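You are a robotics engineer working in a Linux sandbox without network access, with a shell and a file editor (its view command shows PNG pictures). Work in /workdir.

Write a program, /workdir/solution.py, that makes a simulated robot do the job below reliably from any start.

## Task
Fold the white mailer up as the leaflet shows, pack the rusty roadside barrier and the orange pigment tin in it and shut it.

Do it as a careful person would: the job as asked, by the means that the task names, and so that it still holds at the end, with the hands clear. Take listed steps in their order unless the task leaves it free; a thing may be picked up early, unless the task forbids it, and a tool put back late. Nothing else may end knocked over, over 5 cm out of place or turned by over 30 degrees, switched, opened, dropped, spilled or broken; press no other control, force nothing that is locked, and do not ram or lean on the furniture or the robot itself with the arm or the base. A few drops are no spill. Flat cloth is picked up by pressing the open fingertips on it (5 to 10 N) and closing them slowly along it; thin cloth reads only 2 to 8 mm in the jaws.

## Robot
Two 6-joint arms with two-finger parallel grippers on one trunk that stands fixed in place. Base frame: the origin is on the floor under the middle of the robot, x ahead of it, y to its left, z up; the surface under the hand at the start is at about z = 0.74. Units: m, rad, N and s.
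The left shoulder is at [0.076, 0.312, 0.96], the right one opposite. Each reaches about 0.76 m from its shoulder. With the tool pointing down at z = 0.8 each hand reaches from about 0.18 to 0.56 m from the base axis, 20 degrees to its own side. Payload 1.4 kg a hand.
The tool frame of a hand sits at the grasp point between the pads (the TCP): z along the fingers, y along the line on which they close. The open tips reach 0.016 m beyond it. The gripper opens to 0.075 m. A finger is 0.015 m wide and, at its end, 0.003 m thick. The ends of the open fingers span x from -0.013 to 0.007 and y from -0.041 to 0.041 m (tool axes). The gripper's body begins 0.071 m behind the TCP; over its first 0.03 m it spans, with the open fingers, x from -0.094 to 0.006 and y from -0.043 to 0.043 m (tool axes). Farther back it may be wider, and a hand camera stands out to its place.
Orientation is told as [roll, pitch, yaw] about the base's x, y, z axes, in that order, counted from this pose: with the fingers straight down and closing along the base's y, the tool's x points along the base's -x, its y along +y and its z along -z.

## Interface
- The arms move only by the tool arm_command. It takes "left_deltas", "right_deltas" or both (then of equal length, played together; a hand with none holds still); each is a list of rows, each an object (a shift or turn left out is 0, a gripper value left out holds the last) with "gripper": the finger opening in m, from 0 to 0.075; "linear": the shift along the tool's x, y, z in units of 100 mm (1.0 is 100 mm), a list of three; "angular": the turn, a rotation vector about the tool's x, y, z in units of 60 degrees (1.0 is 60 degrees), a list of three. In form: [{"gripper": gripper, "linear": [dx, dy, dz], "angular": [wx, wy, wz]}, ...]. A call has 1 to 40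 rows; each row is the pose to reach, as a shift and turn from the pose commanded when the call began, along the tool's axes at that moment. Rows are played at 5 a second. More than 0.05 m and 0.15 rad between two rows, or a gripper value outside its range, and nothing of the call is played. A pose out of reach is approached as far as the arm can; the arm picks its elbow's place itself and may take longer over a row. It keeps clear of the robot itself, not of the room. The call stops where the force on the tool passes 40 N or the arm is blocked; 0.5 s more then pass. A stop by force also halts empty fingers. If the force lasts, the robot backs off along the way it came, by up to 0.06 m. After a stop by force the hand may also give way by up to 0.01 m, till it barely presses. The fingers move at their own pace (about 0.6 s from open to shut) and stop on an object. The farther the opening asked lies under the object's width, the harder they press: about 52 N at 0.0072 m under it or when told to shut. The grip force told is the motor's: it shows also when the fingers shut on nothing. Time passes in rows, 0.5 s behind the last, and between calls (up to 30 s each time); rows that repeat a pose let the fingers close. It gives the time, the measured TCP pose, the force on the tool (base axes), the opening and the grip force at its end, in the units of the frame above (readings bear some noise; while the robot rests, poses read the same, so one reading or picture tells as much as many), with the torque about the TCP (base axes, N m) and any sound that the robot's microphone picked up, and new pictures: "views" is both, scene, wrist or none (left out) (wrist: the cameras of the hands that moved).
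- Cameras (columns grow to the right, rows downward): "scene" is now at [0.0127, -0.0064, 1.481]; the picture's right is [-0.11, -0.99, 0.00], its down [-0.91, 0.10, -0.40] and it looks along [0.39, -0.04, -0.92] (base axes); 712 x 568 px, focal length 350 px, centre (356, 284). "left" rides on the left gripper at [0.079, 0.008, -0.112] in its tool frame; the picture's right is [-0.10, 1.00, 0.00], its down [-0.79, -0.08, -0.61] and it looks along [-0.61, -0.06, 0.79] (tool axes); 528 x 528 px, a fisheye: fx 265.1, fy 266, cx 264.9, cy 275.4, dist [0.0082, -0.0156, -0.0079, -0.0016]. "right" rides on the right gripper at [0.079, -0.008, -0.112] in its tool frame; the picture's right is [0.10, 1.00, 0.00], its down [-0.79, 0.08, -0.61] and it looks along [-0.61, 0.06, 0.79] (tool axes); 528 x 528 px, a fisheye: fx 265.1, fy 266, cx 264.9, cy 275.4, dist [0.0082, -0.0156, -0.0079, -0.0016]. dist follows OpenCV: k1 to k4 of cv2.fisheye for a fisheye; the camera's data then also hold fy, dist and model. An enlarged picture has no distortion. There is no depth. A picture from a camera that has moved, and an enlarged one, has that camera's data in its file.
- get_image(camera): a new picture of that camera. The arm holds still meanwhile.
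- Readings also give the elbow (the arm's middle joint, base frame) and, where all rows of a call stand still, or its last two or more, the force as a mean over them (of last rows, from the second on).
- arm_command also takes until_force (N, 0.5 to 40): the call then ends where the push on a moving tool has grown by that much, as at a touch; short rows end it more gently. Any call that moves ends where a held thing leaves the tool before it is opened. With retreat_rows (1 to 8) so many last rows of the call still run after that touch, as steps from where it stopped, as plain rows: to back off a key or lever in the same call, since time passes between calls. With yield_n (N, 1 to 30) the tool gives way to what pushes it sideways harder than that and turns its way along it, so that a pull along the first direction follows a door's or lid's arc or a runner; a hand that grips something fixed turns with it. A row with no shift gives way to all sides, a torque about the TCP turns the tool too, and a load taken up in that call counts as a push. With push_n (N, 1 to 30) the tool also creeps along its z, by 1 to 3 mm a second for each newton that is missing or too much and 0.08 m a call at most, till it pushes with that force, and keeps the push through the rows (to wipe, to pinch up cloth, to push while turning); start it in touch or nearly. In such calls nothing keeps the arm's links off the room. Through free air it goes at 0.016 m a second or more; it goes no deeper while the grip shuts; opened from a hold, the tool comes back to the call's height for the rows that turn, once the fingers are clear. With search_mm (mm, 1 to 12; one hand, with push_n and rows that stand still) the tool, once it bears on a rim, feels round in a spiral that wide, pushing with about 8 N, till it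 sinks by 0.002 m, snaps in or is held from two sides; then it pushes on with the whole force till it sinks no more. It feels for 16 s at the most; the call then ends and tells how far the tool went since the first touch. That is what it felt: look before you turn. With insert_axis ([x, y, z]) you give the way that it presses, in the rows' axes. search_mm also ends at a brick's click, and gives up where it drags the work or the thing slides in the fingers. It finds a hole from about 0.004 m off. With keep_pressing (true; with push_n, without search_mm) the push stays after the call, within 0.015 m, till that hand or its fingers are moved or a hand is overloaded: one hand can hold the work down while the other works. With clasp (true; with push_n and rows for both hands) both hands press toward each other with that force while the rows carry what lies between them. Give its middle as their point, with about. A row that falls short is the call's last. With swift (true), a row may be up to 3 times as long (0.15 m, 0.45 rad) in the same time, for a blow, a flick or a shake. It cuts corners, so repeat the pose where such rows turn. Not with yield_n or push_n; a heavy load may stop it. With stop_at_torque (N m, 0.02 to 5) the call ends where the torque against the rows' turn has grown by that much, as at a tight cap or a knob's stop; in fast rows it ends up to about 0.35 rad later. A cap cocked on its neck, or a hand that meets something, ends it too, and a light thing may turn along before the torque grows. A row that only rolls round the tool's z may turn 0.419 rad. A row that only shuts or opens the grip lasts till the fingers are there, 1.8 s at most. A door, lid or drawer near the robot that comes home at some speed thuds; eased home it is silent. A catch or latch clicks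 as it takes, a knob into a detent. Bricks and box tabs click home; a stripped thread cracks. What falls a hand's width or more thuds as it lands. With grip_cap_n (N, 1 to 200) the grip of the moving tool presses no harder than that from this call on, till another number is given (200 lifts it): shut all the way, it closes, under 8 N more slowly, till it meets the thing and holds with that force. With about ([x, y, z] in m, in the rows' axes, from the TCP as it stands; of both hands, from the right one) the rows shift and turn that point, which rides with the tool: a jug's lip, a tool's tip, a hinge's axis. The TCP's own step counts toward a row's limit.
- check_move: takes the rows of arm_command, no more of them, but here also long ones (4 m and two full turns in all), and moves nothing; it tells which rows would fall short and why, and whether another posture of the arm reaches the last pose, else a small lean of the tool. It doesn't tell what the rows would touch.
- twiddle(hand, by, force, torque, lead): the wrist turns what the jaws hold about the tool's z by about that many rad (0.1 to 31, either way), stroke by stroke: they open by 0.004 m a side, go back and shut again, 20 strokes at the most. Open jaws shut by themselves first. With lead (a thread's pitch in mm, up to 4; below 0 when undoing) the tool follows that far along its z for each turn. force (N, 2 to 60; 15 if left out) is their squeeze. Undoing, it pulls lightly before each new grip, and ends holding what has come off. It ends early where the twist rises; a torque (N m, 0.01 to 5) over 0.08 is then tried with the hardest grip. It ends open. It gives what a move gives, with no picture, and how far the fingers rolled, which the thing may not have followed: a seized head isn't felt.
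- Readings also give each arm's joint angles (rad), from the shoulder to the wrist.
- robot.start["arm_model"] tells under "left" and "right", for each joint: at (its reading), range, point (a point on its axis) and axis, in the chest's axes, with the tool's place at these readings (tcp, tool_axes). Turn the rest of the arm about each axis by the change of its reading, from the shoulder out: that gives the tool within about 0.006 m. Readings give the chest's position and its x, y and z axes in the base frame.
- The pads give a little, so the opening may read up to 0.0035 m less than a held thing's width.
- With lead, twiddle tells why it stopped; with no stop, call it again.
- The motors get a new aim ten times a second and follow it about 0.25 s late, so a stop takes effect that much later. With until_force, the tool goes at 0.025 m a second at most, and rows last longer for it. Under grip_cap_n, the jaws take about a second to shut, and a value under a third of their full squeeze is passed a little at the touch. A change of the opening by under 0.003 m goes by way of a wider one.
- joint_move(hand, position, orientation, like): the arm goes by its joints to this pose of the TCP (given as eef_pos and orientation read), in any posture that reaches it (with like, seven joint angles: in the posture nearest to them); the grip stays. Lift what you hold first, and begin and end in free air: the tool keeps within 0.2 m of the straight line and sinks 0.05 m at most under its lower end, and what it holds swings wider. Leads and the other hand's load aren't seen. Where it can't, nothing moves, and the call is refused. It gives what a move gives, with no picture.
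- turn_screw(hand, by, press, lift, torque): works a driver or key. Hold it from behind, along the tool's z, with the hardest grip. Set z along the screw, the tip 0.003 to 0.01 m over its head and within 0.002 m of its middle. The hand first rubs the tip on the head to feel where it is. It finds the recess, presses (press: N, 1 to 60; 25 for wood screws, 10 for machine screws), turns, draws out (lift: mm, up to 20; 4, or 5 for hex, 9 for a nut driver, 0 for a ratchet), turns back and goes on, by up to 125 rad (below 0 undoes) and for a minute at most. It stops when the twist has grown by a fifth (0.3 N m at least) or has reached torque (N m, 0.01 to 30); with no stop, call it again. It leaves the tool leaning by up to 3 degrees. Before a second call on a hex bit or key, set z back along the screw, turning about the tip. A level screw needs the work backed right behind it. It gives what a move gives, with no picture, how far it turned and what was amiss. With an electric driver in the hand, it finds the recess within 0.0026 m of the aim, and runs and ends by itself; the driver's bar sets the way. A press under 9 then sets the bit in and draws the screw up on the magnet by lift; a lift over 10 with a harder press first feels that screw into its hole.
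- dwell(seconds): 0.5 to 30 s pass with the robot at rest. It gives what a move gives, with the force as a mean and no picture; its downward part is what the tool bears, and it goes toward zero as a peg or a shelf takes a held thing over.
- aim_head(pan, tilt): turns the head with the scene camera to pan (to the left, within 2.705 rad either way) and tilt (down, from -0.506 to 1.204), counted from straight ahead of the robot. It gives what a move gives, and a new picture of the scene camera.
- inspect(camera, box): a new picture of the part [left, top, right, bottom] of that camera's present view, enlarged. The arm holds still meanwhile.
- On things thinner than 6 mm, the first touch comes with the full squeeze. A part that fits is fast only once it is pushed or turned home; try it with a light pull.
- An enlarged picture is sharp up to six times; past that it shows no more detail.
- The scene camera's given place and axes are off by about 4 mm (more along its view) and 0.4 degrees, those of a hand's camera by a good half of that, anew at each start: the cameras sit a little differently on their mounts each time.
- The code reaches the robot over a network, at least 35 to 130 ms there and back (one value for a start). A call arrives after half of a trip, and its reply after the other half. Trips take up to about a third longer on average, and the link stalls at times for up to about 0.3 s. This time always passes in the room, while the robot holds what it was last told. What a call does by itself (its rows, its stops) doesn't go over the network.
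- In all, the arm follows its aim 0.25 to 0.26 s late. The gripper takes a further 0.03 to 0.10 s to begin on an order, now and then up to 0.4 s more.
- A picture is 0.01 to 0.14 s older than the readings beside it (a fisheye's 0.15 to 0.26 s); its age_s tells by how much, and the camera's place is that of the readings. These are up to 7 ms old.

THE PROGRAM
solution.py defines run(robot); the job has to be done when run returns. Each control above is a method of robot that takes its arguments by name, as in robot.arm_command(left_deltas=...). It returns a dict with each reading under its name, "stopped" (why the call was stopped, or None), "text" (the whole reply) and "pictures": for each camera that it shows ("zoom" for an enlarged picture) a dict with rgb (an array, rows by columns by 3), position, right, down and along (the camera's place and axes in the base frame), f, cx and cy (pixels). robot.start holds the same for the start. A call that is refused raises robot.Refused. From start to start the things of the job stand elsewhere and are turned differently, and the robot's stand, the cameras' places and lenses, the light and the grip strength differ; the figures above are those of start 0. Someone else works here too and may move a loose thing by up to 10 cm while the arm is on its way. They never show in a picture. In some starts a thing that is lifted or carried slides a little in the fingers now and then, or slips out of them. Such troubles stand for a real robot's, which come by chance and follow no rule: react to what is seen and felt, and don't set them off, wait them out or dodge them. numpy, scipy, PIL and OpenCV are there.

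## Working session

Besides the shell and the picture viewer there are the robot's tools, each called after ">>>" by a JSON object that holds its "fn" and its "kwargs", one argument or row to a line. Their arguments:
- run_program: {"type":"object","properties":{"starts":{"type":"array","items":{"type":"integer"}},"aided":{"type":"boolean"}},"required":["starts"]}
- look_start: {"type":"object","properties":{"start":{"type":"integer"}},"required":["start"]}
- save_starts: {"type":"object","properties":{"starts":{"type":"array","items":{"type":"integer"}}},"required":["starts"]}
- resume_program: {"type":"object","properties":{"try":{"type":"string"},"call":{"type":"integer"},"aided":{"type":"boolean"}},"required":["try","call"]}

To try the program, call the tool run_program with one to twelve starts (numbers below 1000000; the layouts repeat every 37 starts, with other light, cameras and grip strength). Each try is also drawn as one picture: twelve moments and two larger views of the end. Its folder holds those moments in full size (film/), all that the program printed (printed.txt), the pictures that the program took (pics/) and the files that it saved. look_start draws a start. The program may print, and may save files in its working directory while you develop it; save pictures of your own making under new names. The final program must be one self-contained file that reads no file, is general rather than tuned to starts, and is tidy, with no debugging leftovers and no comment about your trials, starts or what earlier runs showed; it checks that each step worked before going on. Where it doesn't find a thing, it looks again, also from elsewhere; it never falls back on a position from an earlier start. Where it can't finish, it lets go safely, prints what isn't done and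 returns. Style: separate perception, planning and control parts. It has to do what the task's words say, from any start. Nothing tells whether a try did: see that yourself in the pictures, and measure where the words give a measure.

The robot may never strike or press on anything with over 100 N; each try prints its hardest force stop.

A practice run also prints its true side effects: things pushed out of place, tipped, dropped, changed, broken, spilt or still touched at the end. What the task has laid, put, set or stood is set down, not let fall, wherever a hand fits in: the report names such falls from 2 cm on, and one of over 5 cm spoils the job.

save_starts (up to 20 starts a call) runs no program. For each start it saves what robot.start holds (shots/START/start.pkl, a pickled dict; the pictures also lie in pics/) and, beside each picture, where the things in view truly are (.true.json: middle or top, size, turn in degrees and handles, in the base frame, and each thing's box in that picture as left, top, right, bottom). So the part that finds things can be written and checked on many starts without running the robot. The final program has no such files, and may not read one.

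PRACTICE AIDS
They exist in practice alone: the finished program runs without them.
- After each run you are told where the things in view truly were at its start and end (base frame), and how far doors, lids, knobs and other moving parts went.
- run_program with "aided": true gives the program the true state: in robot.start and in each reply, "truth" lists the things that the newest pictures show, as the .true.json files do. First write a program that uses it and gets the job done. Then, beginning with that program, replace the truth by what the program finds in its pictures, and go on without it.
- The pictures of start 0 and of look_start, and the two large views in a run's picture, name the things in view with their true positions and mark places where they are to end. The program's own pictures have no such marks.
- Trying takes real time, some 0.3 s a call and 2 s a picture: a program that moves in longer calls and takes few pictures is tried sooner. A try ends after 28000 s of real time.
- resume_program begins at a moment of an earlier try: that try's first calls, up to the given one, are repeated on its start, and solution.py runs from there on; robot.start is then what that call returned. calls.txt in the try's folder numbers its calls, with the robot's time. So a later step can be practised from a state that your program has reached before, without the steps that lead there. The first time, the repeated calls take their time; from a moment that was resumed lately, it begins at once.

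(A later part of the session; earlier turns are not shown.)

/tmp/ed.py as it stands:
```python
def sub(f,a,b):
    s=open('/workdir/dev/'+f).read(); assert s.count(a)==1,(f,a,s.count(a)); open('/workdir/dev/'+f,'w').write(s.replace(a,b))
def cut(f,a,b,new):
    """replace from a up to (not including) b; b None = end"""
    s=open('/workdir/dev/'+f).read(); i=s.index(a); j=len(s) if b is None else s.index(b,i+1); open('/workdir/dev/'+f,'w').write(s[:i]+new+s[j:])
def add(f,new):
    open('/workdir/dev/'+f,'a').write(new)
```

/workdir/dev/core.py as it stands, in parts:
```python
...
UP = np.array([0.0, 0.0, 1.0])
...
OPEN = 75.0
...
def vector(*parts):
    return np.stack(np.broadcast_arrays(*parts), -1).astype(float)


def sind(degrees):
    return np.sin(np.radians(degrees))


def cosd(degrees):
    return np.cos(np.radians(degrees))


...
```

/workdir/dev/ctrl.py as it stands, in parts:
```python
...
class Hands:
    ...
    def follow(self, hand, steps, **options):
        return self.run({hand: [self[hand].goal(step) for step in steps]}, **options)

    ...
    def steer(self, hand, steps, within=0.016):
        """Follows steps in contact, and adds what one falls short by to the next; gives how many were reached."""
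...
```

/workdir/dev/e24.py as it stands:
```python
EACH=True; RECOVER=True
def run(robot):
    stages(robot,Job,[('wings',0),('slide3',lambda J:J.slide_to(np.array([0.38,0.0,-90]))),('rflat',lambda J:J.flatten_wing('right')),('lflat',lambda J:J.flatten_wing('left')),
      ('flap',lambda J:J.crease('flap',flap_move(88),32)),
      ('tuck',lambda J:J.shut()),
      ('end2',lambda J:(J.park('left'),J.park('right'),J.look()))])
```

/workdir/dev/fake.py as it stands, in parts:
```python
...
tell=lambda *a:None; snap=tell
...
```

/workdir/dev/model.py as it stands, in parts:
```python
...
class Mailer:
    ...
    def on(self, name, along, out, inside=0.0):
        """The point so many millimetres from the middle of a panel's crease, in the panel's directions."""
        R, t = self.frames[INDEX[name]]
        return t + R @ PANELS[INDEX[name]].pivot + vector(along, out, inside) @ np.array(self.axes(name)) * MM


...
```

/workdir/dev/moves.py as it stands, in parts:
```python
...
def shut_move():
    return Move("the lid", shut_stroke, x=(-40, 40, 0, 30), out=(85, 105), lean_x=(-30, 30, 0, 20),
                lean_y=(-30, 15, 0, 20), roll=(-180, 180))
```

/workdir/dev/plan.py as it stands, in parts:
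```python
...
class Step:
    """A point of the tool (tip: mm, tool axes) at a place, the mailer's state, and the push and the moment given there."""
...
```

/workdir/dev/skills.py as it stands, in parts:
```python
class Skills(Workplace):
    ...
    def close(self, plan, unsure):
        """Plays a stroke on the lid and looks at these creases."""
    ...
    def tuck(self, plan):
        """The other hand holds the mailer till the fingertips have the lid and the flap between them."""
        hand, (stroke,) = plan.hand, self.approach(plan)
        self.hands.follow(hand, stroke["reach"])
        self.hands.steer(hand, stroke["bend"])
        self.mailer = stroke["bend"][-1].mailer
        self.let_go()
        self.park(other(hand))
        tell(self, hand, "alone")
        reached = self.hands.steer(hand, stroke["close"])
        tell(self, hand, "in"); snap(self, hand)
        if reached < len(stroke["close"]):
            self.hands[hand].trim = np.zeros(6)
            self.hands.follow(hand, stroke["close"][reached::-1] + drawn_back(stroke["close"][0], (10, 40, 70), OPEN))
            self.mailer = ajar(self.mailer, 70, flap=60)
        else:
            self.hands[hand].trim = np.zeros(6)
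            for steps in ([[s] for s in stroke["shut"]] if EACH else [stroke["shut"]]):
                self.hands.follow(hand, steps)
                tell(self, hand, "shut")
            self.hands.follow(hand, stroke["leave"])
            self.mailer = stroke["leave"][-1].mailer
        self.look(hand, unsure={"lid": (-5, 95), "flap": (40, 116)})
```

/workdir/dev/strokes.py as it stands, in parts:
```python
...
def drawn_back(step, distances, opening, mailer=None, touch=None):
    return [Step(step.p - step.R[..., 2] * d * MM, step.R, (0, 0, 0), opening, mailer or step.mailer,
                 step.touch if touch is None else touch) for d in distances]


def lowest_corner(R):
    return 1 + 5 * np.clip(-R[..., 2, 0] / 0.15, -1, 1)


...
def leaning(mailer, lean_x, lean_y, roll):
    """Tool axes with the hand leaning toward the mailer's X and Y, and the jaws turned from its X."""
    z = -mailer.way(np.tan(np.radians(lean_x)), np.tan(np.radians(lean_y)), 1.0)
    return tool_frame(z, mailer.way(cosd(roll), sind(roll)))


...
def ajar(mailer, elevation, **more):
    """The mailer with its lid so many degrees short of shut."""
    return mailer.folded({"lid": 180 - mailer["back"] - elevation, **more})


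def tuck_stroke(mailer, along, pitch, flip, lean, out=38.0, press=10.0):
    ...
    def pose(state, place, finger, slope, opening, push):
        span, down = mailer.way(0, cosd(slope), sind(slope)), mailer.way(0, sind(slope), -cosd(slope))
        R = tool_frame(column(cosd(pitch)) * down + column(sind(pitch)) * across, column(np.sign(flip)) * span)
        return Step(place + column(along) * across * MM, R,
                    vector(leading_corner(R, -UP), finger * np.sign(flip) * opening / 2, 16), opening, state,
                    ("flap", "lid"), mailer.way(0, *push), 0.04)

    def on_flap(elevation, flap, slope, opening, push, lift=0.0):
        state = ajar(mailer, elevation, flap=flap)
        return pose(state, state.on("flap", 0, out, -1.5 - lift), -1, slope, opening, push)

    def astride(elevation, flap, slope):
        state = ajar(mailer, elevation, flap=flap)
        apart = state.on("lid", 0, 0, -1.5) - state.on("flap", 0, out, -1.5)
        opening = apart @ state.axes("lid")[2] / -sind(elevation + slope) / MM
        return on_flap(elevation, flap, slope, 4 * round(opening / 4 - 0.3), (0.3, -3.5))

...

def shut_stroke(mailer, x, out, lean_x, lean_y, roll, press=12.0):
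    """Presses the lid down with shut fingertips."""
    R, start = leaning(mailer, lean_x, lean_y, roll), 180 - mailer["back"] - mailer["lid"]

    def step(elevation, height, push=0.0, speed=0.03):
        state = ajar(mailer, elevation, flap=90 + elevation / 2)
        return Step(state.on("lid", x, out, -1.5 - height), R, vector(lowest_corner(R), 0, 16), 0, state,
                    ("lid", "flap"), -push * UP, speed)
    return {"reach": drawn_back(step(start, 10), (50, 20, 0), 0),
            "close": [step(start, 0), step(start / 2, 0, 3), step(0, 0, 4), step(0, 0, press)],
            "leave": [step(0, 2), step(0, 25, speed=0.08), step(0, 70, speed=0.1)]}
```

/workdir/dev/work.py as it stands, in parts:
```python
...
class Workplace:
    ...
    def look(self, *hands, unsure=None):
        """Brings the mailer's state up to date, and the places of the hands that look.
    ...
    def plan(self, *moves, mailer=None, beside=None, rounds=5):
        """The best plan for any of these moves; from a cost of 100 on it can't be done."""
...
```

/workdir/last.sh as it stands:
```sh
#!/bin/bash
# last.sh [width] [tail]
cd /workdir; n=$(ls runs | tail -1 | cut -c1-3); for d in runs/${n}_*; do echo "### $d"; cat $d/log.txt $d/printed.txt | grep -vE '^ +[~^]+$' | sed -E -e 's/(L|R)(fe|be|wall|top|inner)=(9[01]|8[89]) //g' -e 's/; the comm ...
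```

View /workdir/pics/m.png

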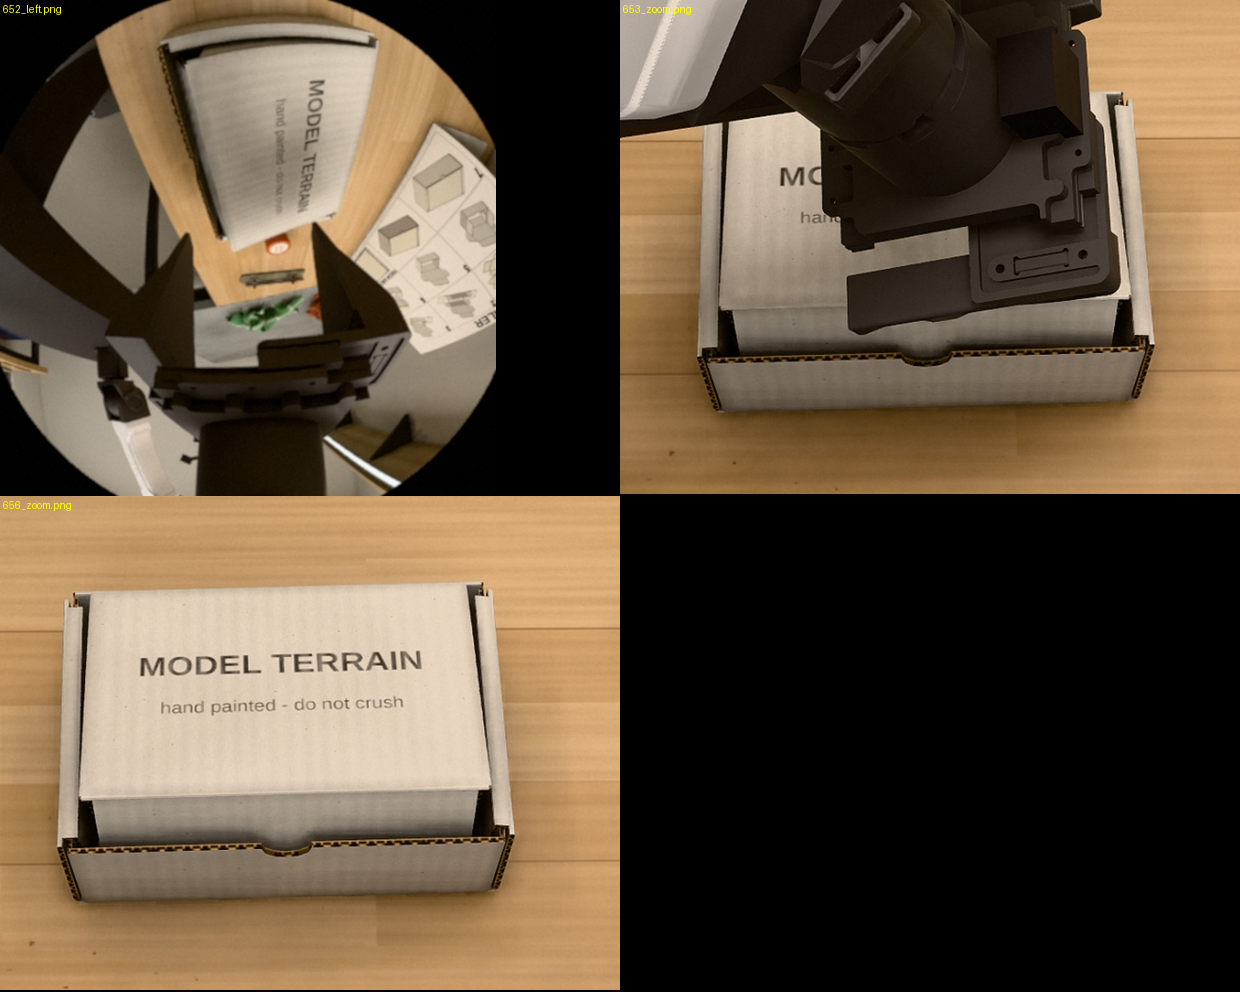

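```bash
cd /workdir; grep -E '^#|left_grip_width|left_finger_force|left_force' runs/056_start2/texts.txt | cut -c1-70 | awk '/^#/{printf "\n%s ",$0; next}{printf "%s ", substr($0,index($0,":")+1)}' | sed -n 11,29p; grep -n "57[01] " runs/056_start2/calls.txt | cut -c1-400; sed -n '/^#571/,/^#572/p' runs/056_start2/texts.txt | cut -c1-200 | head -12
```

```text
#562 arm_command {'left_deltas': 3}  [1.8, -0.5, 1.2]  0.0394  0.0 
#563 arm_command {'left_deltas': 6}  [-3.0, 3.8, -0.4]  0.0394  0.1 
#564 arm_command {'left_deltas': 3}  [2.3, -1.1, 6.5]  0.0394  0.0 
#565 arm_command {'left_deltas': 3}  [-1.4, 1.5, 6.8]  0.0356  0.2 
#566 arm_command {'right_deltas': 16}  [-0.6, 1.5, 6.8]  0.0356  0.3 
#567 arm_command {'right_deltas': 28}  [-2.0, 0.3, 5.6]  0.0356  0.2 
#568 arm_command {'left_deltas': 3}  [4.0, -2.7, 6.4]  0.0359  2.6 
#569 arm_command {'left_deltas': 3}  [-3.2, 4.9, 2.4]  0.0402  1.8 
#570 arm_command {'left_deltas': 3}  [-1.9, 2.5, 2.8]  0.0424  3.1 
#571 arm_command {'left_deltas': 3}  [-3.7, 3.4, 3.9]  0.0389  4.4 
#572 arm_command {'left_deltas': 2}  [1.4, -0.5, 4.1]  0.0562  2.3 
#573 arm_command {'left_deltas': 2}  [1.8, -1.8, 2.9]  0.0562  2.7 
#574 get_image {'camera': 'left'} 
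#575 inspect {'camera': 'scene', 'box': 4} 
#576 arm_command {'left_deltas': 2}  [-3.3, 4.3, 2.5]  0.0678  1.2 
#577 arm_command {'left_deltas': 3}  [2.6, -1.3, 7.1]  0.0748  0.0 
#578 arm_command {'left_deltas': 2}  [-0.5, 3.0, 9.8]  0.0745  0.0 
#579 arm_command {'left_deltas': 4}  [0.5, 2.1, 15.6]  0.0745  0.2 
#580 arm_command {'left_deltas': 17}  [-0.4, 2.2, -0.9]  0.0748  0.1 
570:570 1255.7 s arm_command
571:571 1257.6 s arm_command
#571 arm_command {'left_deltas': 3}
time: 1257.6
left_eef_pos: [0.3671, 0.0028, 0.8576]
left_orientation: [0.173, -0.414, -1.601]
left_force: [-3.7, 3.4, 3.9]
left_wrist_torque: [0.03, -0.16, -0.12]
left_grip_width: 0.0389
left_finger_force: 4.4
left_joint angles: [0.77, 0.435, 0.0, 1.813, 0.483, 1.393, -0.757]
left_elbow: [0.154, 0.209, 1.1999]
right_eef_pos: [0.1765, -0.5467, 1.0042]
right_orientation: [0.026, -0.026, -0.866]
```

```bash
cd /workdir
cat > /tmp/p.py <<'E'
from ed import *
cut('strokes.py','    def astride(elevation','def shut_stroke','''    def astride(elevation, flap, opening):
        depth = out * sind(flap) + 1.5 - 1.5 * cosd(flap)
        return on_flap(elevation, flap, np.degrees(np.arcsin(depth / opening)) - elevation, opening, (0.3, -3.5))

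    def on_lid(elevation, slope, force, lift=0.0):
        state = ajar(mailer, elevation, flap=100)
        return pose(state, state.on("lid", 0, 62, -1.5 - lift), 1, slope, 66, (-force / 4, -force))
    first, high = on_flap(start, rest, lean, 42, (0, 0), 7), max(start - 22, 56)
    return {"reach": drawn_back(first, (45, 20, 0), first.opening),
            "bend": [on_flap(start - 1, rest + 4, lean, 42, (-0.4, -0.5)),
                     on_flap(start - 12, (rest + 80) / 2, lean * 0.7, 42, (-1.2, -2.5)),
                     on_flap((start + 2 * high) / 3, 86, lean * 0.3, 42, (-0.8, -4)), astride(high, 105, 42)],
            "close": [astride(e, 108, 42) for e in np.linspace(high, 47, 4)[1:]]
            + [astride(39, 112, 52), astride(32, 113, 52), astride(25, 110, 52)],
            "leave": [on_lid(18, 10, 3), on_lid(12, 2, 4), on_lid(12, 2, 0, 6), on_lid(12, 2, 0, 30), on_lid(12, 2, 0, 70)]}


''')
cut('strokes.py','def shut_stroke',None,'''def shut_stroke(mailer, x, out, lean_x, lean_y, roll, press=8.0):
    """Presses the lid down with shut fingertips."""
    R, start = leaning(mailer, lean_x, lean_y, roll), 180 - mailer["back"] - mailer["lid"]

    def step(elevation, height, push=0.0, speed=0.03):
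        state = ajar(mailer, elevation, flap=88 + elevation / 2)
        return Step(state.on("lid", x, out, -1.5 - height), R, vector(lowest_corner(R), 0, 16), 0, state,
                    ("lid", "flap"), -push * UP, speed)
    return {"reach": drawn_back(step(start, 10), (50, 20, 0), 0),
            "close": [step(start, 0), step(start / 2, 0, 3), step(0, 0, 4), step(-2, 0, press)],
            "leave": [step(0, 2), step(0, 25, speed=0.08), step(0, 70, speed=0.1)]}
''')
cut('skills.py','        reached = self.hands.steer',None,'''        reached = self.hands.steer(hand, stroke["close"])
        tell(self, hand, "in")
        self.hands[hand].trim = np.zeros(6)
        if reached == len(stroke["close"]):
            self.hands.follow(hand, stroke["leave"])
            self.mailer = stroke["leave"][-1].mailer
        else:
            self.hands.follow(hand, stroke["close"][reached::-1] + drawn_back(stroke["close"][0], (10, 40, 70), OPEN))
            self.mailer = ajar(self.mailer, 70, flap=60)
        self.look(hand, unsure={"lid": (-5, 95), "flap": (40, 116)})
''')
sub('e24.py',"      ('end2'","      ('shut',lambda J:J.close(J.plan(shut_move()),{'lid':(60,100)})),\n      ('end2'")
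E
PYTHONPATH=dev python3 /tmp/p.py; ./mkd.sh e24;  WHY=3 python3 dev/fake.py $(cat resume.txt) | grep -v ^front; cat dev/survey.py dev/vision.py
```

```text
>> tuck
  plan L 0.4 along=0 tilt=25 lean=14 flip=1 0.7s
  plan R 4.0 along=24 out=30 lean=51 flip=-1 0.6s
hover: ., ., ., .
land: ., .
stay:  body/flap:0.4
leave:  body/flap:0.4,  body/flap:0.4, ., .
== tuck call 570 t=53 real=2
>> shut
  plan L 0.0 x=-2 out=96 lean_x=-0 lean_y=0 roll=-120 0.4s
== shut call 577 t=69 real=2
>> end2
== end2 call 578 t=75 real=2


class Overhead:
    """A picture as seen from straight above: rows run along the base's x, columns along its y."""

    def __init__(self, view, low, high, cell, height=TABLE):
        self.low, self.cell = np.array(low, float), cell
        x, y = np.meshgrid(np.arange(low[0], high[0], cell), np.arange(low[1], high[1], cell), indexing="ij")
        pixels = view.project(vector(x, y, height))
        self.seen = view.sees(pixels)
        self.colour = np.log(view.sample(view.rgb, pixels).astype(np.float32) + 6)
        self.xy = vector(x, y)

    def tones(self, wood):
        """Against the table's wood: how much lighter, redder and bluer each cell is."""
        red, green, blue = np.moveaxis(cv2.GaussianBlur(self.colour, (0, 0), 0.8) - wood, -1, 0)
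        return green, red - green, blue - green


def blobs(mask, opening=1, closing=1):
    mask = cv2.morphologyEx(mask.astype(np.uint8), cv2.MORPH_CLOSE, np.ones((closing, closing)))
    count, labels = cv2.connectedComponents(cv2.morphologyEx(mask, cv2.MORPH_OPEN, np.ones((opening, opening))))
    return sorted((labels == i for i in range(1, count)), key=lambda blob: -blob.sum())


def wood_colour(top):
    red, green, blue = np.moveaxis(top.colour, -1, 0)
    brown = top.seen & (green - blue > 0.2) & (red - green > 0.08) & (red - green < green - blue)
    brown &= green > np.percentile(green[top.seen], 35)
    return np.median(top.colour[blobs(brown, 5)[0]], 0) if brown.sum() > 500 else None


def find_table(top, wood):
    """The near, far, right and left edge of the table as far as it shows."""
    light, red, blue = top.tones(wood)
    bare = top.seen & (np.abs(light) < 0.35) & (np.abs(red) < 0.07) & (np.abs(blue) < 0.11)
    xy = top.xy[np.any(blobs(bare, 5)[:3], 0)]
    (near, right), (far, left) = np.percentile(xy, [0.2, 99.8], axis=0)
    return near, far, right, left


def covered_by(mailer, view, top, margin):
    """The cells of an overhead picture that the mailer hides."""
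    mask = np.zeros(top.seen.shape, np.uint8)
    for p, (R, t) in zip(PANELS, mailer.frames):
        corners = view.on_plane(view.project(p.outline @ R[:, :2].T + t), TABLE)
        cv2.fillPoly(mask, [np.round((corners[:, 1::-1] - top.low[::-1]) / top.cell).astype(np.int32)], 1)
    return cv2.dilate(mask, np.ones((2 * int(margin / top.cell) + 1,) * 2)) > 0


def find_mailer(view, wood, mailer, count=1):
    """Places at which a mailer of this shape is pale where the wood round it is not, the best first."""
    cell, half = 0.005, 90
    top = Overhead(view, (0.1, -0.35), (0.75, 0.65), cell)
    frame = Overhead(view, mailer.origin[:2] - half * cell, mailer.origin[:2] + (half + 0.5) * cell, cell)
    light, _, blue = top.tones(wood)
    pale = np.clip(np.minimum((blue - 0.06) / 0.08, (light + blue + 0.45) / 0.15), 0, 1)
    pale = np.pad(np.where(top.seen & (light > -0.9), 2 * pale - 1, 0), half).astype(np.float32)
    found = []
    for yaw in range(-180, 180, 4):
        shape = covered_by(mailer.laid(*mailer.origin[:2], yaw), view, frame, 0).astype(np.float32)
        ring = cv2.dilate(shape, np.ones((9, 9))) - shape
        match = cv2.matchTemplate(pale, shape / shape.sum() - ring / ring.sum(), cv2.TM_CCORR) / 2
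        found.append((match.max(), *top.xy.reshape(-1, 2)[match.argmax()], yaw))
    found = np.array(found)
    peaks = found[(found[:, 0] >= np.roll(found[:, 0], 1)) & (found[:, 0] >= np.roll(found[:, 0], -1))]
    return [mailer.laid(*pose) for score, *pose in sorted(peaks.tolist(), reverse=True)[:count] if score > 0.35]


def leaflet_at(x, y, yaw, width=0.43):
    """The leaning board whose foot ends here on the left."""
    lean = np.radians(26)
    centre = np.r_[x, y, TABLE] + rot(UP, yaw) @ rot((0, 1, 0), lean) @ [0.06, -width / 2, 0.15]
    return Block(centre, (0.124, width, 0.31), yaw, lean)


def find_leaflet(top, wood, table, covered):
    """The board that stands at the back of the table, from the line of its foot."""
    near, far, right, left = table
    light, _, blue = top.tones(wood)
    x, y = np.moveaxis(top.xy, -1, 0)
    pale = (blue > 0.12) & (light > 0) & ~covered & (x > near) & (x < far - 0.03) & (y > right) & (y < left)
    boards = blobs(pale, 3, 9)
    if not boards or boards[0].sum() * top.cell ** 2 < 0.015:
        return None
    columns = np.flatnonzero(boards[0].any(0))
    foot = top.xy[boards[0].argmax(0)[columns], columns]
    on_line = np.abs(foot[:, 0] - np.median(foot[:, 0])) < 0.04
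    for within in (0.02, 0.01, 0.006):
        line = np.polyfit(foot[on_line, 1], foot[on_line, 0], 1)
        on_line = np.abs(foot[:, 0] - np.polyval(line, foot[:, 1])) < within
    end = foot[on_line, 1].max() + 0.005
    yaw = -np.arctan(line[0])
    return leaflet_at(np.polyval(line, end), end, yaw)


GOODS = {"barrier": (0.144, 0.036, 0.024), "tin": (0.041, 0.041, 0.019)}


def find_goods(view, wood, table, mailer):
    """The barrier as a dull, dark bar and the tin as an orange disc."""
    near, far, right, left = table
    top = Overhead(view, (near - 0.03, right), (far, left), 0.002)
    light, red, blue = top.tones(wood)
    free = top.seen & ~covered_by(mailer, view, top, 0.004)
    found = {}
    for blob in blobs(free & (light < -0.25) & (red < 0.03) & (light > -1.5), 3, 7):
        (x, y), size, angle = cv2.minAreaRect(top.xy[blob].astype(np.float32))
        if 0.125 < max(size) < 0.175 and 0.025 < min(size) < 0.06 and "barrier" not in found:
            found["barrier"] = Block((x, y, TABLE + 0.012), GOODS["barrier"],
                                     np.radians(angle + 90 * (size[1] > size[0])))
    for blob in blobs(free & (red > 0.3), 1, 9):
        (x, y), radius = cv2.minEnclosingCircle(top.xy[blob].astype(np.float32))
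        on_barrier = "barrier" in found and found["barrier"].gaps(np.r_[x, y, TABLE]) < 0.01
        if 0.016 < radius < 0.034 and not on_barrier and "tin" not in found:
            middle = view.on_plane(view.project(np.r_[x, y, TABLE]), TABLE + 0.009)
            found["tin"] = Block(middle, GOODS["tin"])
    return found


class View:
    """One picture with its camera."""

    def __init__(self, picture):
        self.rgb = np.asarray(picture["rgb"])
        self.position = np.array(picture["position"], float)
        u, _, vt = np.linalg.svd(np.column_stack([picture[k] for k in ("right", "down", "along")]))
        self.R = u @ vt
        self.focal = np.array([picture["f"], picture.get("fy", picture["f"])])
        self.centre = np.array([picture["cx"], picture["cy"]])
        self.dist = picture["dist"] if picture.get("model") == "fisheye" else None
        smooth = cv2.GaussianBlur(self.rgb.astype(np.float32), (0, 0), 0.7) + 12
        self.tones = np.dstack([smooth[..., 2], np.log(smooth[..., 2] / smooth[..., 0])])
        self.blocked = np.zeros(self.rgb.shape[:2], bool)
        self.spread = np.r_[[0.004] * 3, [0.007] * 3]
        self.hub = self.position.copy()

    def bend(self, angle):
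        return angle * (1 + sum(k * angle ** (2 * i + 2) for i, k in enumerate(self.dist)))

    def project(self, points):
        c = (points - self.position) @ self.R
        if self.dist is None:
            return self.centre + self.focal * c[..., :2] / np.maximum(c[..., 2:], 1e-4)
        r = np.maximum(np.linalg.norm(c[..., :2], axis=-1, keepdims=True), 1e-9)
        return self.centre + self.focal * c[..., :2] / r * self.bend(np.minimum(np.arctan2(r, c[..., 2:]), 1.45))

    def rays(self, pixels):
        d = (np.asarray(pixels, float) - self.centre) / self.focal
        if self.dist is not None:
            r = np.maximum(np.linalg.norm(d, axis=-1, keepdims=True), 1e-9)
            table = np.linspace(0, 1.3, 200)
            d = d / r * np.tan(np.interp(r, self.bend(table), table))
        return np.concatenate([d, np.ones_like(d[..., :1])], -1) @ self.R.T

    def on_plane(self, pixels, z):
        d = self.rays(pixels)
        return self.position + d * (z - self.position[2]) / d[..., 2:]

    def sample(self, image, pixels):
        pixels = pixels.astype(np.float32)
        return cv2.remap(image, pixels[..., 0], pixels[..., 1], cv2.INTER_LINEAR, borderMode=cv2.BORDER_REPLICATE)

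    def sees(self, pixels):
        i = np.round(pixels).astype(int)
        ok = ((i >= 2) & (i < np.array(self.rgb.shape[1::-1]) - 2)).all(-1)
        ok[ok] = ~self.blocked[i[ok][:, 1], i[ok][:, 0]]
        return ok

    def nudge(self, step):
        turn = cv2.Rodrigues(step[3:])[0]
        self.position = self.hub + step[:3] + turn @ (self.position - self.hub)
        self.hub = self.hub + step[:3]
        self.R = turn @ self.R


def edge_samples():
    """Points along all cut edges and folds: their panel, place, direction, way out of the card, and if it is cut."""
    rows = []
    for i, p in enumerate(PANELS):
        for cut in p.cuts:
            for a, b in zip(cut[:-1], cut[1:]):
                length = np.linalg.norm(b - a)
                if length < 0.005:
                    continue
                along = (b - a) / length
                out = np.array([along[1], -along[0]])
                if p.holds(((a + b) / 2 + out * 0.0015)[None])[0]:
                    out = -out
                count = int(round(length / 0.004))
                rows += [(i, *(a + (b - a) * (k + 0.5) / count), 0, *along, 0, *out, 0, 1) for k in range(count)]
        if p.parent:
            half = np.ptp(p.outline @ p.axis[:2]) / 2
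            for owner, out in ((i, -p.outward), (INDEX[p.parent], p.outward)):
                rows += [(owner, *(p.pivot + p.axis * d + out * CARD / 2), *p.axis, *out, 0)
                         for d in np.arange(0.006 - half, half - 0.005, 0.006)]
    rows = np.array(rows)
    return rows[:, 0].astype(int), rows[:, 1:4], rows[:, 4:7], rows[:, 7:10], rows[:, 10] > 0


EDGES = edge_samples()


def card_along(frames, eye, points, skip):
    """Whether a panel lies in front of each point, and whether one lies behind it."""
    before, behind = np.zeros((2, len(points)), bool)
    distance = np.linalg.norm(points - eye, axis=1)
    for i, (p, (R, t)) in enumerate(zip(PANELS, frames)):
        e, d = (eye - t) @ R, (points - eye) @ R / distance[:, None]
        slope = np.where(np.abs(d[:, 2]) < 1e-6, 1e-6, d[:, 2])
        for face in (-CARD / 2, CARD / 2):
            reach = (face - e[2]) / slope
            hit = (reach > 0) & (skip != i) & p.holds(e[:2] + d[:, :2] * np.clip(reach, 0, 3)[:, None])
            before |= hit & (reach < distance - 0.001)
            behind |= hit & (reach >= distance - 0.001)
    return before, behind


def outline_in(view, frames, counted=None):
    """The rims of the white faces that this view shows against something darker."""
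    panel, place, along, out, cut = EDGES if counted is None else (v[counted[EDGES[0]]] for v in EDGES)
    R, t = (np.array(v)[panel] for v in zip(*frames))
    place, along, out = (np.einsum("nij,nj->ni", R, v) for v in (place, along, out))
    place = place + t
    sight = view.position - place
    sight /= np.linalg.norm(sight, axis=1, keepdims=True)
    facing = np.sum(R[:, :, 2] * sight, 1)
    place = place + R[:, :, 2] * np.sign(facing)[:, None] * CARD / 2
    pixel = view.project(place)
    tangent = view.project(place + along * 0.001) - pixel
    normal = tangent[:, ::-1] * [1, -1] / np.maximum(np.linalg.norm(tangent, axis=1, keepdims=True), 1e-9)
    face_width = np.sum((view.project(place + out * 0.001) - pixel) * normal, 1)
    cut_width = np.sum((view.project(place - R[:, :, 2] * np.sign(facing)[:, None] * CARD) - pixel) * normal, 1)
    edge_on = cut & (np.abs(facing) <= 0.1) & (np.sum(sight * out, 1) > 0.3) & (np.abs(cut_width) > 1.5)
    sense = np.sign(np.where(edge_on, cut_width, face_width))
    normal, cut_width = normal * sense[:, None], cut_width * sense
    before, behind = card_along(frames, view.position, place + out * 0.002, panel)
    hidden = card_along(frames, view.position, place - out * 0.002, panel)[0]
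    ok = view.sees(pixel) & ~before & ~hidden & (~behind | (cut & (cut_width > 1.0))) & ((np.abs(facing) > 0.1) | edge_on)
    ok &= (sight @ view.R[:, 2] < -0.3) & (np.linalg.norm(tangent, axis=1) > 0.15)
    return panel[ok], place[ok], pixel[ok], normal[ok]


def find_edges(view, pixel, normal, reach):
    """How far along each normal the picture steps from white to darker or browner, and whether it does."""
    steps = np.arange(-reach - 2, reach + 2.1, 1.0)
    line = pixel[:, None] + normal[:, None] * steps[:, None]
    bright, neutral = np.moveaxis(view.sample(view.tones, line), -1, 0)
    drop = np.maximum((bright[:, :-2] - bright[:, 2:]) / bright.max(1, keepdims=True),
                      0.7 * (neutral[:, :-2] - neutral[:, 2:]))
    drop[~view.sees(line[:, 1:-1] + 2 * normal[:, None]) | ~view.sees(line[:, 1:-1] - 2 * normal[:, None])] = 0
    peak = (drop[:, 1:-1] >= drop[:, :-2]) & (drop[:, 1:-1] >= drop[:, 2:])
    score = np.where(peak, np.minimum(drop[:, 1:-1], 0.22), 0) * np.exp(-0.5 * (steps[2:-2] / reach) ** 2)
    best = score.argmax(1) + 1
    a, b, c = (drop[np.arange(len(best)), best + k] for k in (-1, 0, 1))
    offset = steps[best + 1] + np.clip(0.5 * (a - c) / np.minimum(a - 2 * b + c, -1e-6), -0.5, 0.5)
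    return offset, b > 0.08


def agreement(mailer, views, counted):
    """By how many points the edges found where the counted panels should show outweigh those missed."""
    total = 0.0
    for view in views:
        panel, _, pixel, normal = outline_in(view, mailer.frames, counted)
        if len(panel):
            offset, found = find_edges(view, pixel, normal, 4)
            total += np.sum(found * np.exp(-0.5 * (offset / 2.5) ** 2) - 0.3)
    return total


def fit_mailer(mailer, views, pose_spread, angle_spread, counted=None, reaches=(30, 20, 12, 8, 5, 3, 3)):
    """Moves the mailer, its creases and the cameras, each within its spread, till the outlines agree.

    Gives the mailer, and for each panel how many points of its edges agree and how many should show.
    """
    count = 6 + len(PANELS)
    spread = np.concatenate([pose_spread, angle_spread] + [v.spread for v in views]) + 1e-7
    moved = np.zeros(len(spread))
    for reach in reaches:
        hinges = np.array([R @ p.pivot + t for p, (R, t) in zip(PANELS, mailer.frames)])
        axes = np.array([R @ p.axis for p, (R, t) in zip(PANELS, mailer.frames)])
        rows, offsets, owners, expected = [], [], [], np.zeros(len(PANELS))
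        for k, view in enumerate(views):
            panel, place, pixel, normal = outline_in(view, mailer.frames, counted)
            if not len(panel):
                continue
            expected += np.bincount(panel, minlength=len(PANELS))
            offset, found = find_edges(view, pixel, normal, reach)
            panel, place, pixel, normal, offset = (v[found] for v in (panel, place, pixel, normal, offset))
            pull = np.stack([np.sum((view.project(place + d * 1e-4) - pixel) * normal, 1) for d in np.eye(3)], 1) * 1e4
            J = np.zeros((len(panel), len(spread)))
            J[:, :6] = np.hstack([pull, np.cross(place - mailer.origin, pull)])
            J[:, 6:count] = np.sum(np.cross(axes, place[:, None] - hinges) * pull[:, None], 2) * CARRIED_BY[panel]
            J[:, count + 6 * k:count + 6 * k + 6] = -np.hstack([pull, np.cross(place - view.hub, pull)])
            rows.append(J * spread)
            offsets.append(offset)
            owners.append(panel)
        if not rows:
            return mailer, expected, expected
        J, offset, panel = np.vstack(rows), np.concatenate(offsets), np.concatenate(owners)
        step = np.zeros(len(spread))
        noise = 1.0 + reach / 3
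        for scale in reach * np.array([1.0, 0.5, 0.3, 0.2, 0.2]):
            weight = 1 / (1 + ((offset - J @ step) / scale) ** 2) / noise ** 2
            step = np.linalg.solve(J.T @ (J * weight[:, None]) + np.eye(len(spread)), J.T @ (weight * offset) - moved)
        moved += step
        miss = np.abs(offset - J @ step)
        step = step * spread
        mailer = Mailer(mailer.origin + step[:3], cv2.Rodrigues(step[3:6])[0] @ mailer.R, mailer.angles + step[6:count])
        for k, view in enumerate(views):
            view.nudge(step[count + 6 * k:count + 6 * k + 6])
    return mailer, np.bincount(panel[miss < 1.5], minlength=len(PANELS)), expected


def find_fingertip(view, guess):
    """The pixel of a dark fingertip's end before a bright ground."""
    fine = 6
    grid = np.stack(np.meshgrid(np.arange(-20, 20, 1 / fine), np.arange(-16, 24, 1 / fine)), -1)
    patch = view.sample(view.rgb[..., 0].astype(np.float32), guess + grid)
    level = (np.percentile(patch, 3) + np.median(patch[:10 * fine])) / 2
    labels = cv2.connectedComponents((patch < level).astype(np.uint8))[1]
    if not labels[-1].any():
        return None
    rows, columns = np.nonzero(labels == np.bincount(labels[-1][labels[-1] > 0]).argmax())
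    end = rows < rows.min() + 4 * fine
    if rows.min() == 0 or not 10 < end.sum() / fine ** 2 < 36:
        return None
    return guess + [columns[end].mean() / fine - 20, rows.min() / fine - 16]


def mount_error(view, p, R, opening):
    """How far a hand camera sits from its given place, in tool axes, by where it sees the fingertips."""
    tips = p + np.array([[0.0056, s * (opening / 2 + 0.00185), 0.016] for s in (-1, 1)]) @ R.T
    guess = view.project(tips)
    seen = [find_fingertip(view, g) for g in guess]
    if any(s is None for s in seen):
        return None
    shift = np.zeros(3)
    for _ in range(3):
        now = view.project(tips - R @ shift)
        J = np.stack([(view.project(tips - R @ (shift + d * 1e-4)) - now).ravel() for d in np.eye(3)], 1) * 1e4
        miss = (np.array(seen) - now).ravel()
        shift += np.linalg.lstsq(J, miss, rcond=None)[0]
    return shift - [0, 0, 0.0025] if np.abs(miss).max() < 1.2 and np.linalg.norm(shift) < 0.015 else None
```

>>> {"fn": "resume_program", "kwargs": {
  "try": "052_start2",
  "call": 552,
  "aided": true
}}

```text
start 2: the program ran to its end; ended at 1263 s after 24 calls; force stops 0; side effects: order box flap is still touched; picture: runs/057_start2/film.png
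truly, at the start (base frame, m): white mailer middle [0.426, 0.18, 0.741], turned -42.0 degrees; rusty roadside barrier middle [0.4, -0.359, 0.752], turned 166.0 degrees; white mailer inside top [0.429, 0.183, 0.743], turned -42.0 degrees; orange pigment tin middle [0.401, -0.219, 0.749], turned 87.0 degrees; white mailer right front ear middle [0.454, 0.03, 0.741], turned to -0.0 degrees (shut 90.0, open 0.0); white mailer left inner wall middle [0.277, 0.317, 0.741], turned to 0.0 degrees (shut 90.0, open 0.0); white mailer left wall top middle [0.303, 0.293, 0.741], turned to 0.0 degrees (shut 90.0, open 0.0); white mailer left back ear middle [0.398, 0.331, 0.741], turned to 0.0 degrees (shut 90.0, open 0.0); white mailer left outer wall middle [0.329, 0.269, 0.741], turned to 0.0 degrees (shut 90.0, open 0.0); mailer leaflet middle [0.687, -0.216, 0.873], turned -95.0 degrees; white mailer front wall middle [0.363, 0.111, 0.741], turned to 0.0 degrees (shut 90.0, open 0.0); white mailer left lid wing middle [0.47, 0.394, 0.741], turned to 0.0 degrees (shut 90.0, open 0.0); white mailer right inner wall middle [0.576, 0.044, 0.741], turned to 0.0 degrees (shut 90.0, open 0.0); white mailer right wall top middle [0.549, 0.068, 0.741], turned to 0.0 degrees (shut 90.0, open 0.0); white mailer right outer wall middle [0.523, 0.092, 0.741], turned to 0.0 degrees (shut 90.0, open 0.0); white mailer left front ear middle [0.273, 0.194, 0.741], turned to -0.0 degrees (shut 90.0, open 0.0)
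truly, at the end (base frame, m): white mailer middle [0.405, 0.005, 0.741], turned -87.0 degrees; rusty roadside barrier middle [0.4, -0.359, 0.752], turned 166.0 degrees; orange pigment tin middle [0.401, -0.219, 0.749], turned 87.0 degrees; white mailer tuck flap middle [0.356, 0.002, 0.883], turned to 52.7 degrees (shut 90.0, open 0.0); white mailer lid middle [0.428, 0.006, 0.847], turned to 51.8 degrees (shut 90.0, open 0.0); white mailer left lid wing middle [0.406, 0.091, 0.83], turned to 91.8 degrees (shut 90.0, open 0.0); white mailer right lid wing middle [0.415, -0.082, 0.83], turned to 90.3 degrees (shut 90.0, open 0.0); white mailer front wall middle [0.342, 0.001, 0.774], turned to 87.4 degrees (shut 90.0, open 0.0); white mailer left wall top middle [0.4, 0.1, 0.807], turned to 87.0 degrees (shut 90.0, open 0.0); white mailer right wall top middle [0.41, -0.09, 0.807], turned to 77.5 degrees (shut 90.0, open 0.0); white mailer left front ear middle [0.364, 0.098, 0.774], turned to 89.5 degrees (shut 90.0, open 0.0); white mailer left inner wall middle [0.4, 0.096, 0.775], turned to 92.3 degrees (shut 90.0, open 0.0); white mailer right front ear middle [0.374, -0.092, 0.774], turned to 89.5 degrees (shut 90.0, open 0.0); white mailer right inner wall middle [0.41, -0.087, 0.776], turned to 101.8 degrees (shut 90.0, open 0.0); white mailer back wall middle [0.469, 0.008, 0.774], turned to 85.3 degrees (shut 90.0, open 0.0); white mailer left outer wall middle [0.4, 0.103, 0.774], turned to 89.5 degrees (shut 90.0, open 0.0)
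truly, parts that move: white mailer right front ear turns from 90 (shut) to 0 (open) degrees: -0 at the start, -0 to 89.5 on the way, 89.5 at the end; white mailer left inner wall turns from 90 (shut) to 0 (open) degrees: 0 at the start, 0 to 92.3 on the way, 92.3 at the end; white mailer left wall top turns from 90 (shut) to 0 (open) degrees: 0 at the start, 0 to 87.1 on the way, 87 at the end; white mailer left back ear turns from 90 (shut) to 0 (open) degrees: 0 at the start, 0 to 89.5 on the way, 89.5 at the end; white mailer left outer wall turns from 90 (shut) to 0 (open) degrees: 0 at the start, 0 to 89.5 on the way, 89.5 at the end; white mailer front wall turns from 90 (shut) to 0 (open) degrees: 0 at the start, 0 to 87.7 on the way, 87.4 at the end; white mailer left lid wing turns from 90 (shut) to 0 (open) degrees: 0 at the start, 0 to 92 on the way, 91.8 at the end; white mailer right inner wall turns from 90 (shut) to 0 (open) degrees: 0 at the start, 0 to 101.8 on the way, 101.8 at the end
```

```bash
cd /workdir; ./last.sh
```

```text
### runs/057_start2
>> tuck
  plan(2) the front R 4.0 along=24 out=30 lean=51 flip=-1
  [556] look 234/346 front=86 back=87 lid=-4 flap=44 Lwing=91 Rwing=91 @383,2,-89 | true: lid=1 Rtop=78 Rinner=102 383,5,-88
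  [557] pinned R tip[20, -65, 33] err[-4, -1, 1] w=2.2 F[1, -1, 11] | front=87 back=84 flap=42 Ltop=87 Linner=92 Lwing=92 Rtop=78 Rinner=102 Rwing=92 @381,5,-89
  plan(0) the flap L 0.4 along=0 tilt=25 lean=14 flip=1
  [560] look 253/351 front=86 back=87 flap=41 Lwing=91 Rwing=90 @382,1,-90 | true: Rtop=78 Rinner=102 381,5,-89
  [562] steer L tip[4, 76, 222] err[-1, 3, -1] w=41.6 F[2, 5, 2] | lid=3 @380,5,-89
  [563] steer L tip[5, 39, 207] err[-1, 0, -2] w=41.3 F[3, 7, 4] | lid=16 flap=55 @380,4,-89
  [564] steer L tip[4, 25, 188] err[-1, -5, 1] w=41.6 F[-4, -6, 2] | lid=22 flap=73 @380,4,-89
  [565] steer L tip[4, 19, 171] err[-2, -1, 7] w=41.6 F[-3, -4, 5] | lid=26 flap=92 @380,4,-89
  [567] alone L tip[4, 20, 170] err[-1, 0, 6] w=41.6 F[-2, -4, 4] |  @385,4,-87
  [568] steer L tip[5, 3, 149] err[0, -3, -4] w=41.8 F[3, 3, 5] | lid=37 flap=103 @385,4,-87
  [569] steer L tip[5, -8, 138] err[0, -2, -5] w=41.6 F[3, 3, 3] | lid=46 @385,4,-87
  [570] steer L tip[6, -17, 128] err[0, 1, -2] w=41.8 F[4, 3, 2] | lid=53 @386,4,-87
  [571] steer L tip[7, -12, 111] err[2, 3, 0] w=52.1 F[-2, -3, 2] | lid=65 flap=80 @402,3,-87
  [572] steer L tip[6, -17, 101] err[0, 2, 0] w=52.1 F[2, 3, 1] | lid=72 flap=74 @403,4,-87
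  [573] steer L tip[4, -25, 90] err[-2, 0, -2] w=52.1 F[4, 5, 0] | lid=78 flap=69 @403,5,-87
  [573] in L tip[4, -25, 90] err[-2, 0, -2] w=52.1 F[4, 5, 0] |  @403,5,-87
  [576] look 72/266 front=86 back=87 lid=96 flap=100 Lwing=91 Rwing=90 @373,-1,-91 | true: lid=52 flap=53 Rtop=78 Rinner=102 405,5,-87
Traceback (most recent call last):
  File "solution.py", line 2138, in stages
    print('>>',n); f(J); checkpoint(J,n)
  File "solution.py", line 2156, in <lambda>
    ('tuck',lambda J:J.shut()),
  File "solution.py", line 2042, in shut
    self.tuck(plan)
  File "solution.py", line 1895, in tuck
    self.look(hand, unsure={"lid": (-5, 95), "flap": (40, 116)})
  File "solution.py", line 1682, in look
    raise Astray
sol.Astray

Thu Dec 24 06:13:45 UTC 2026
```

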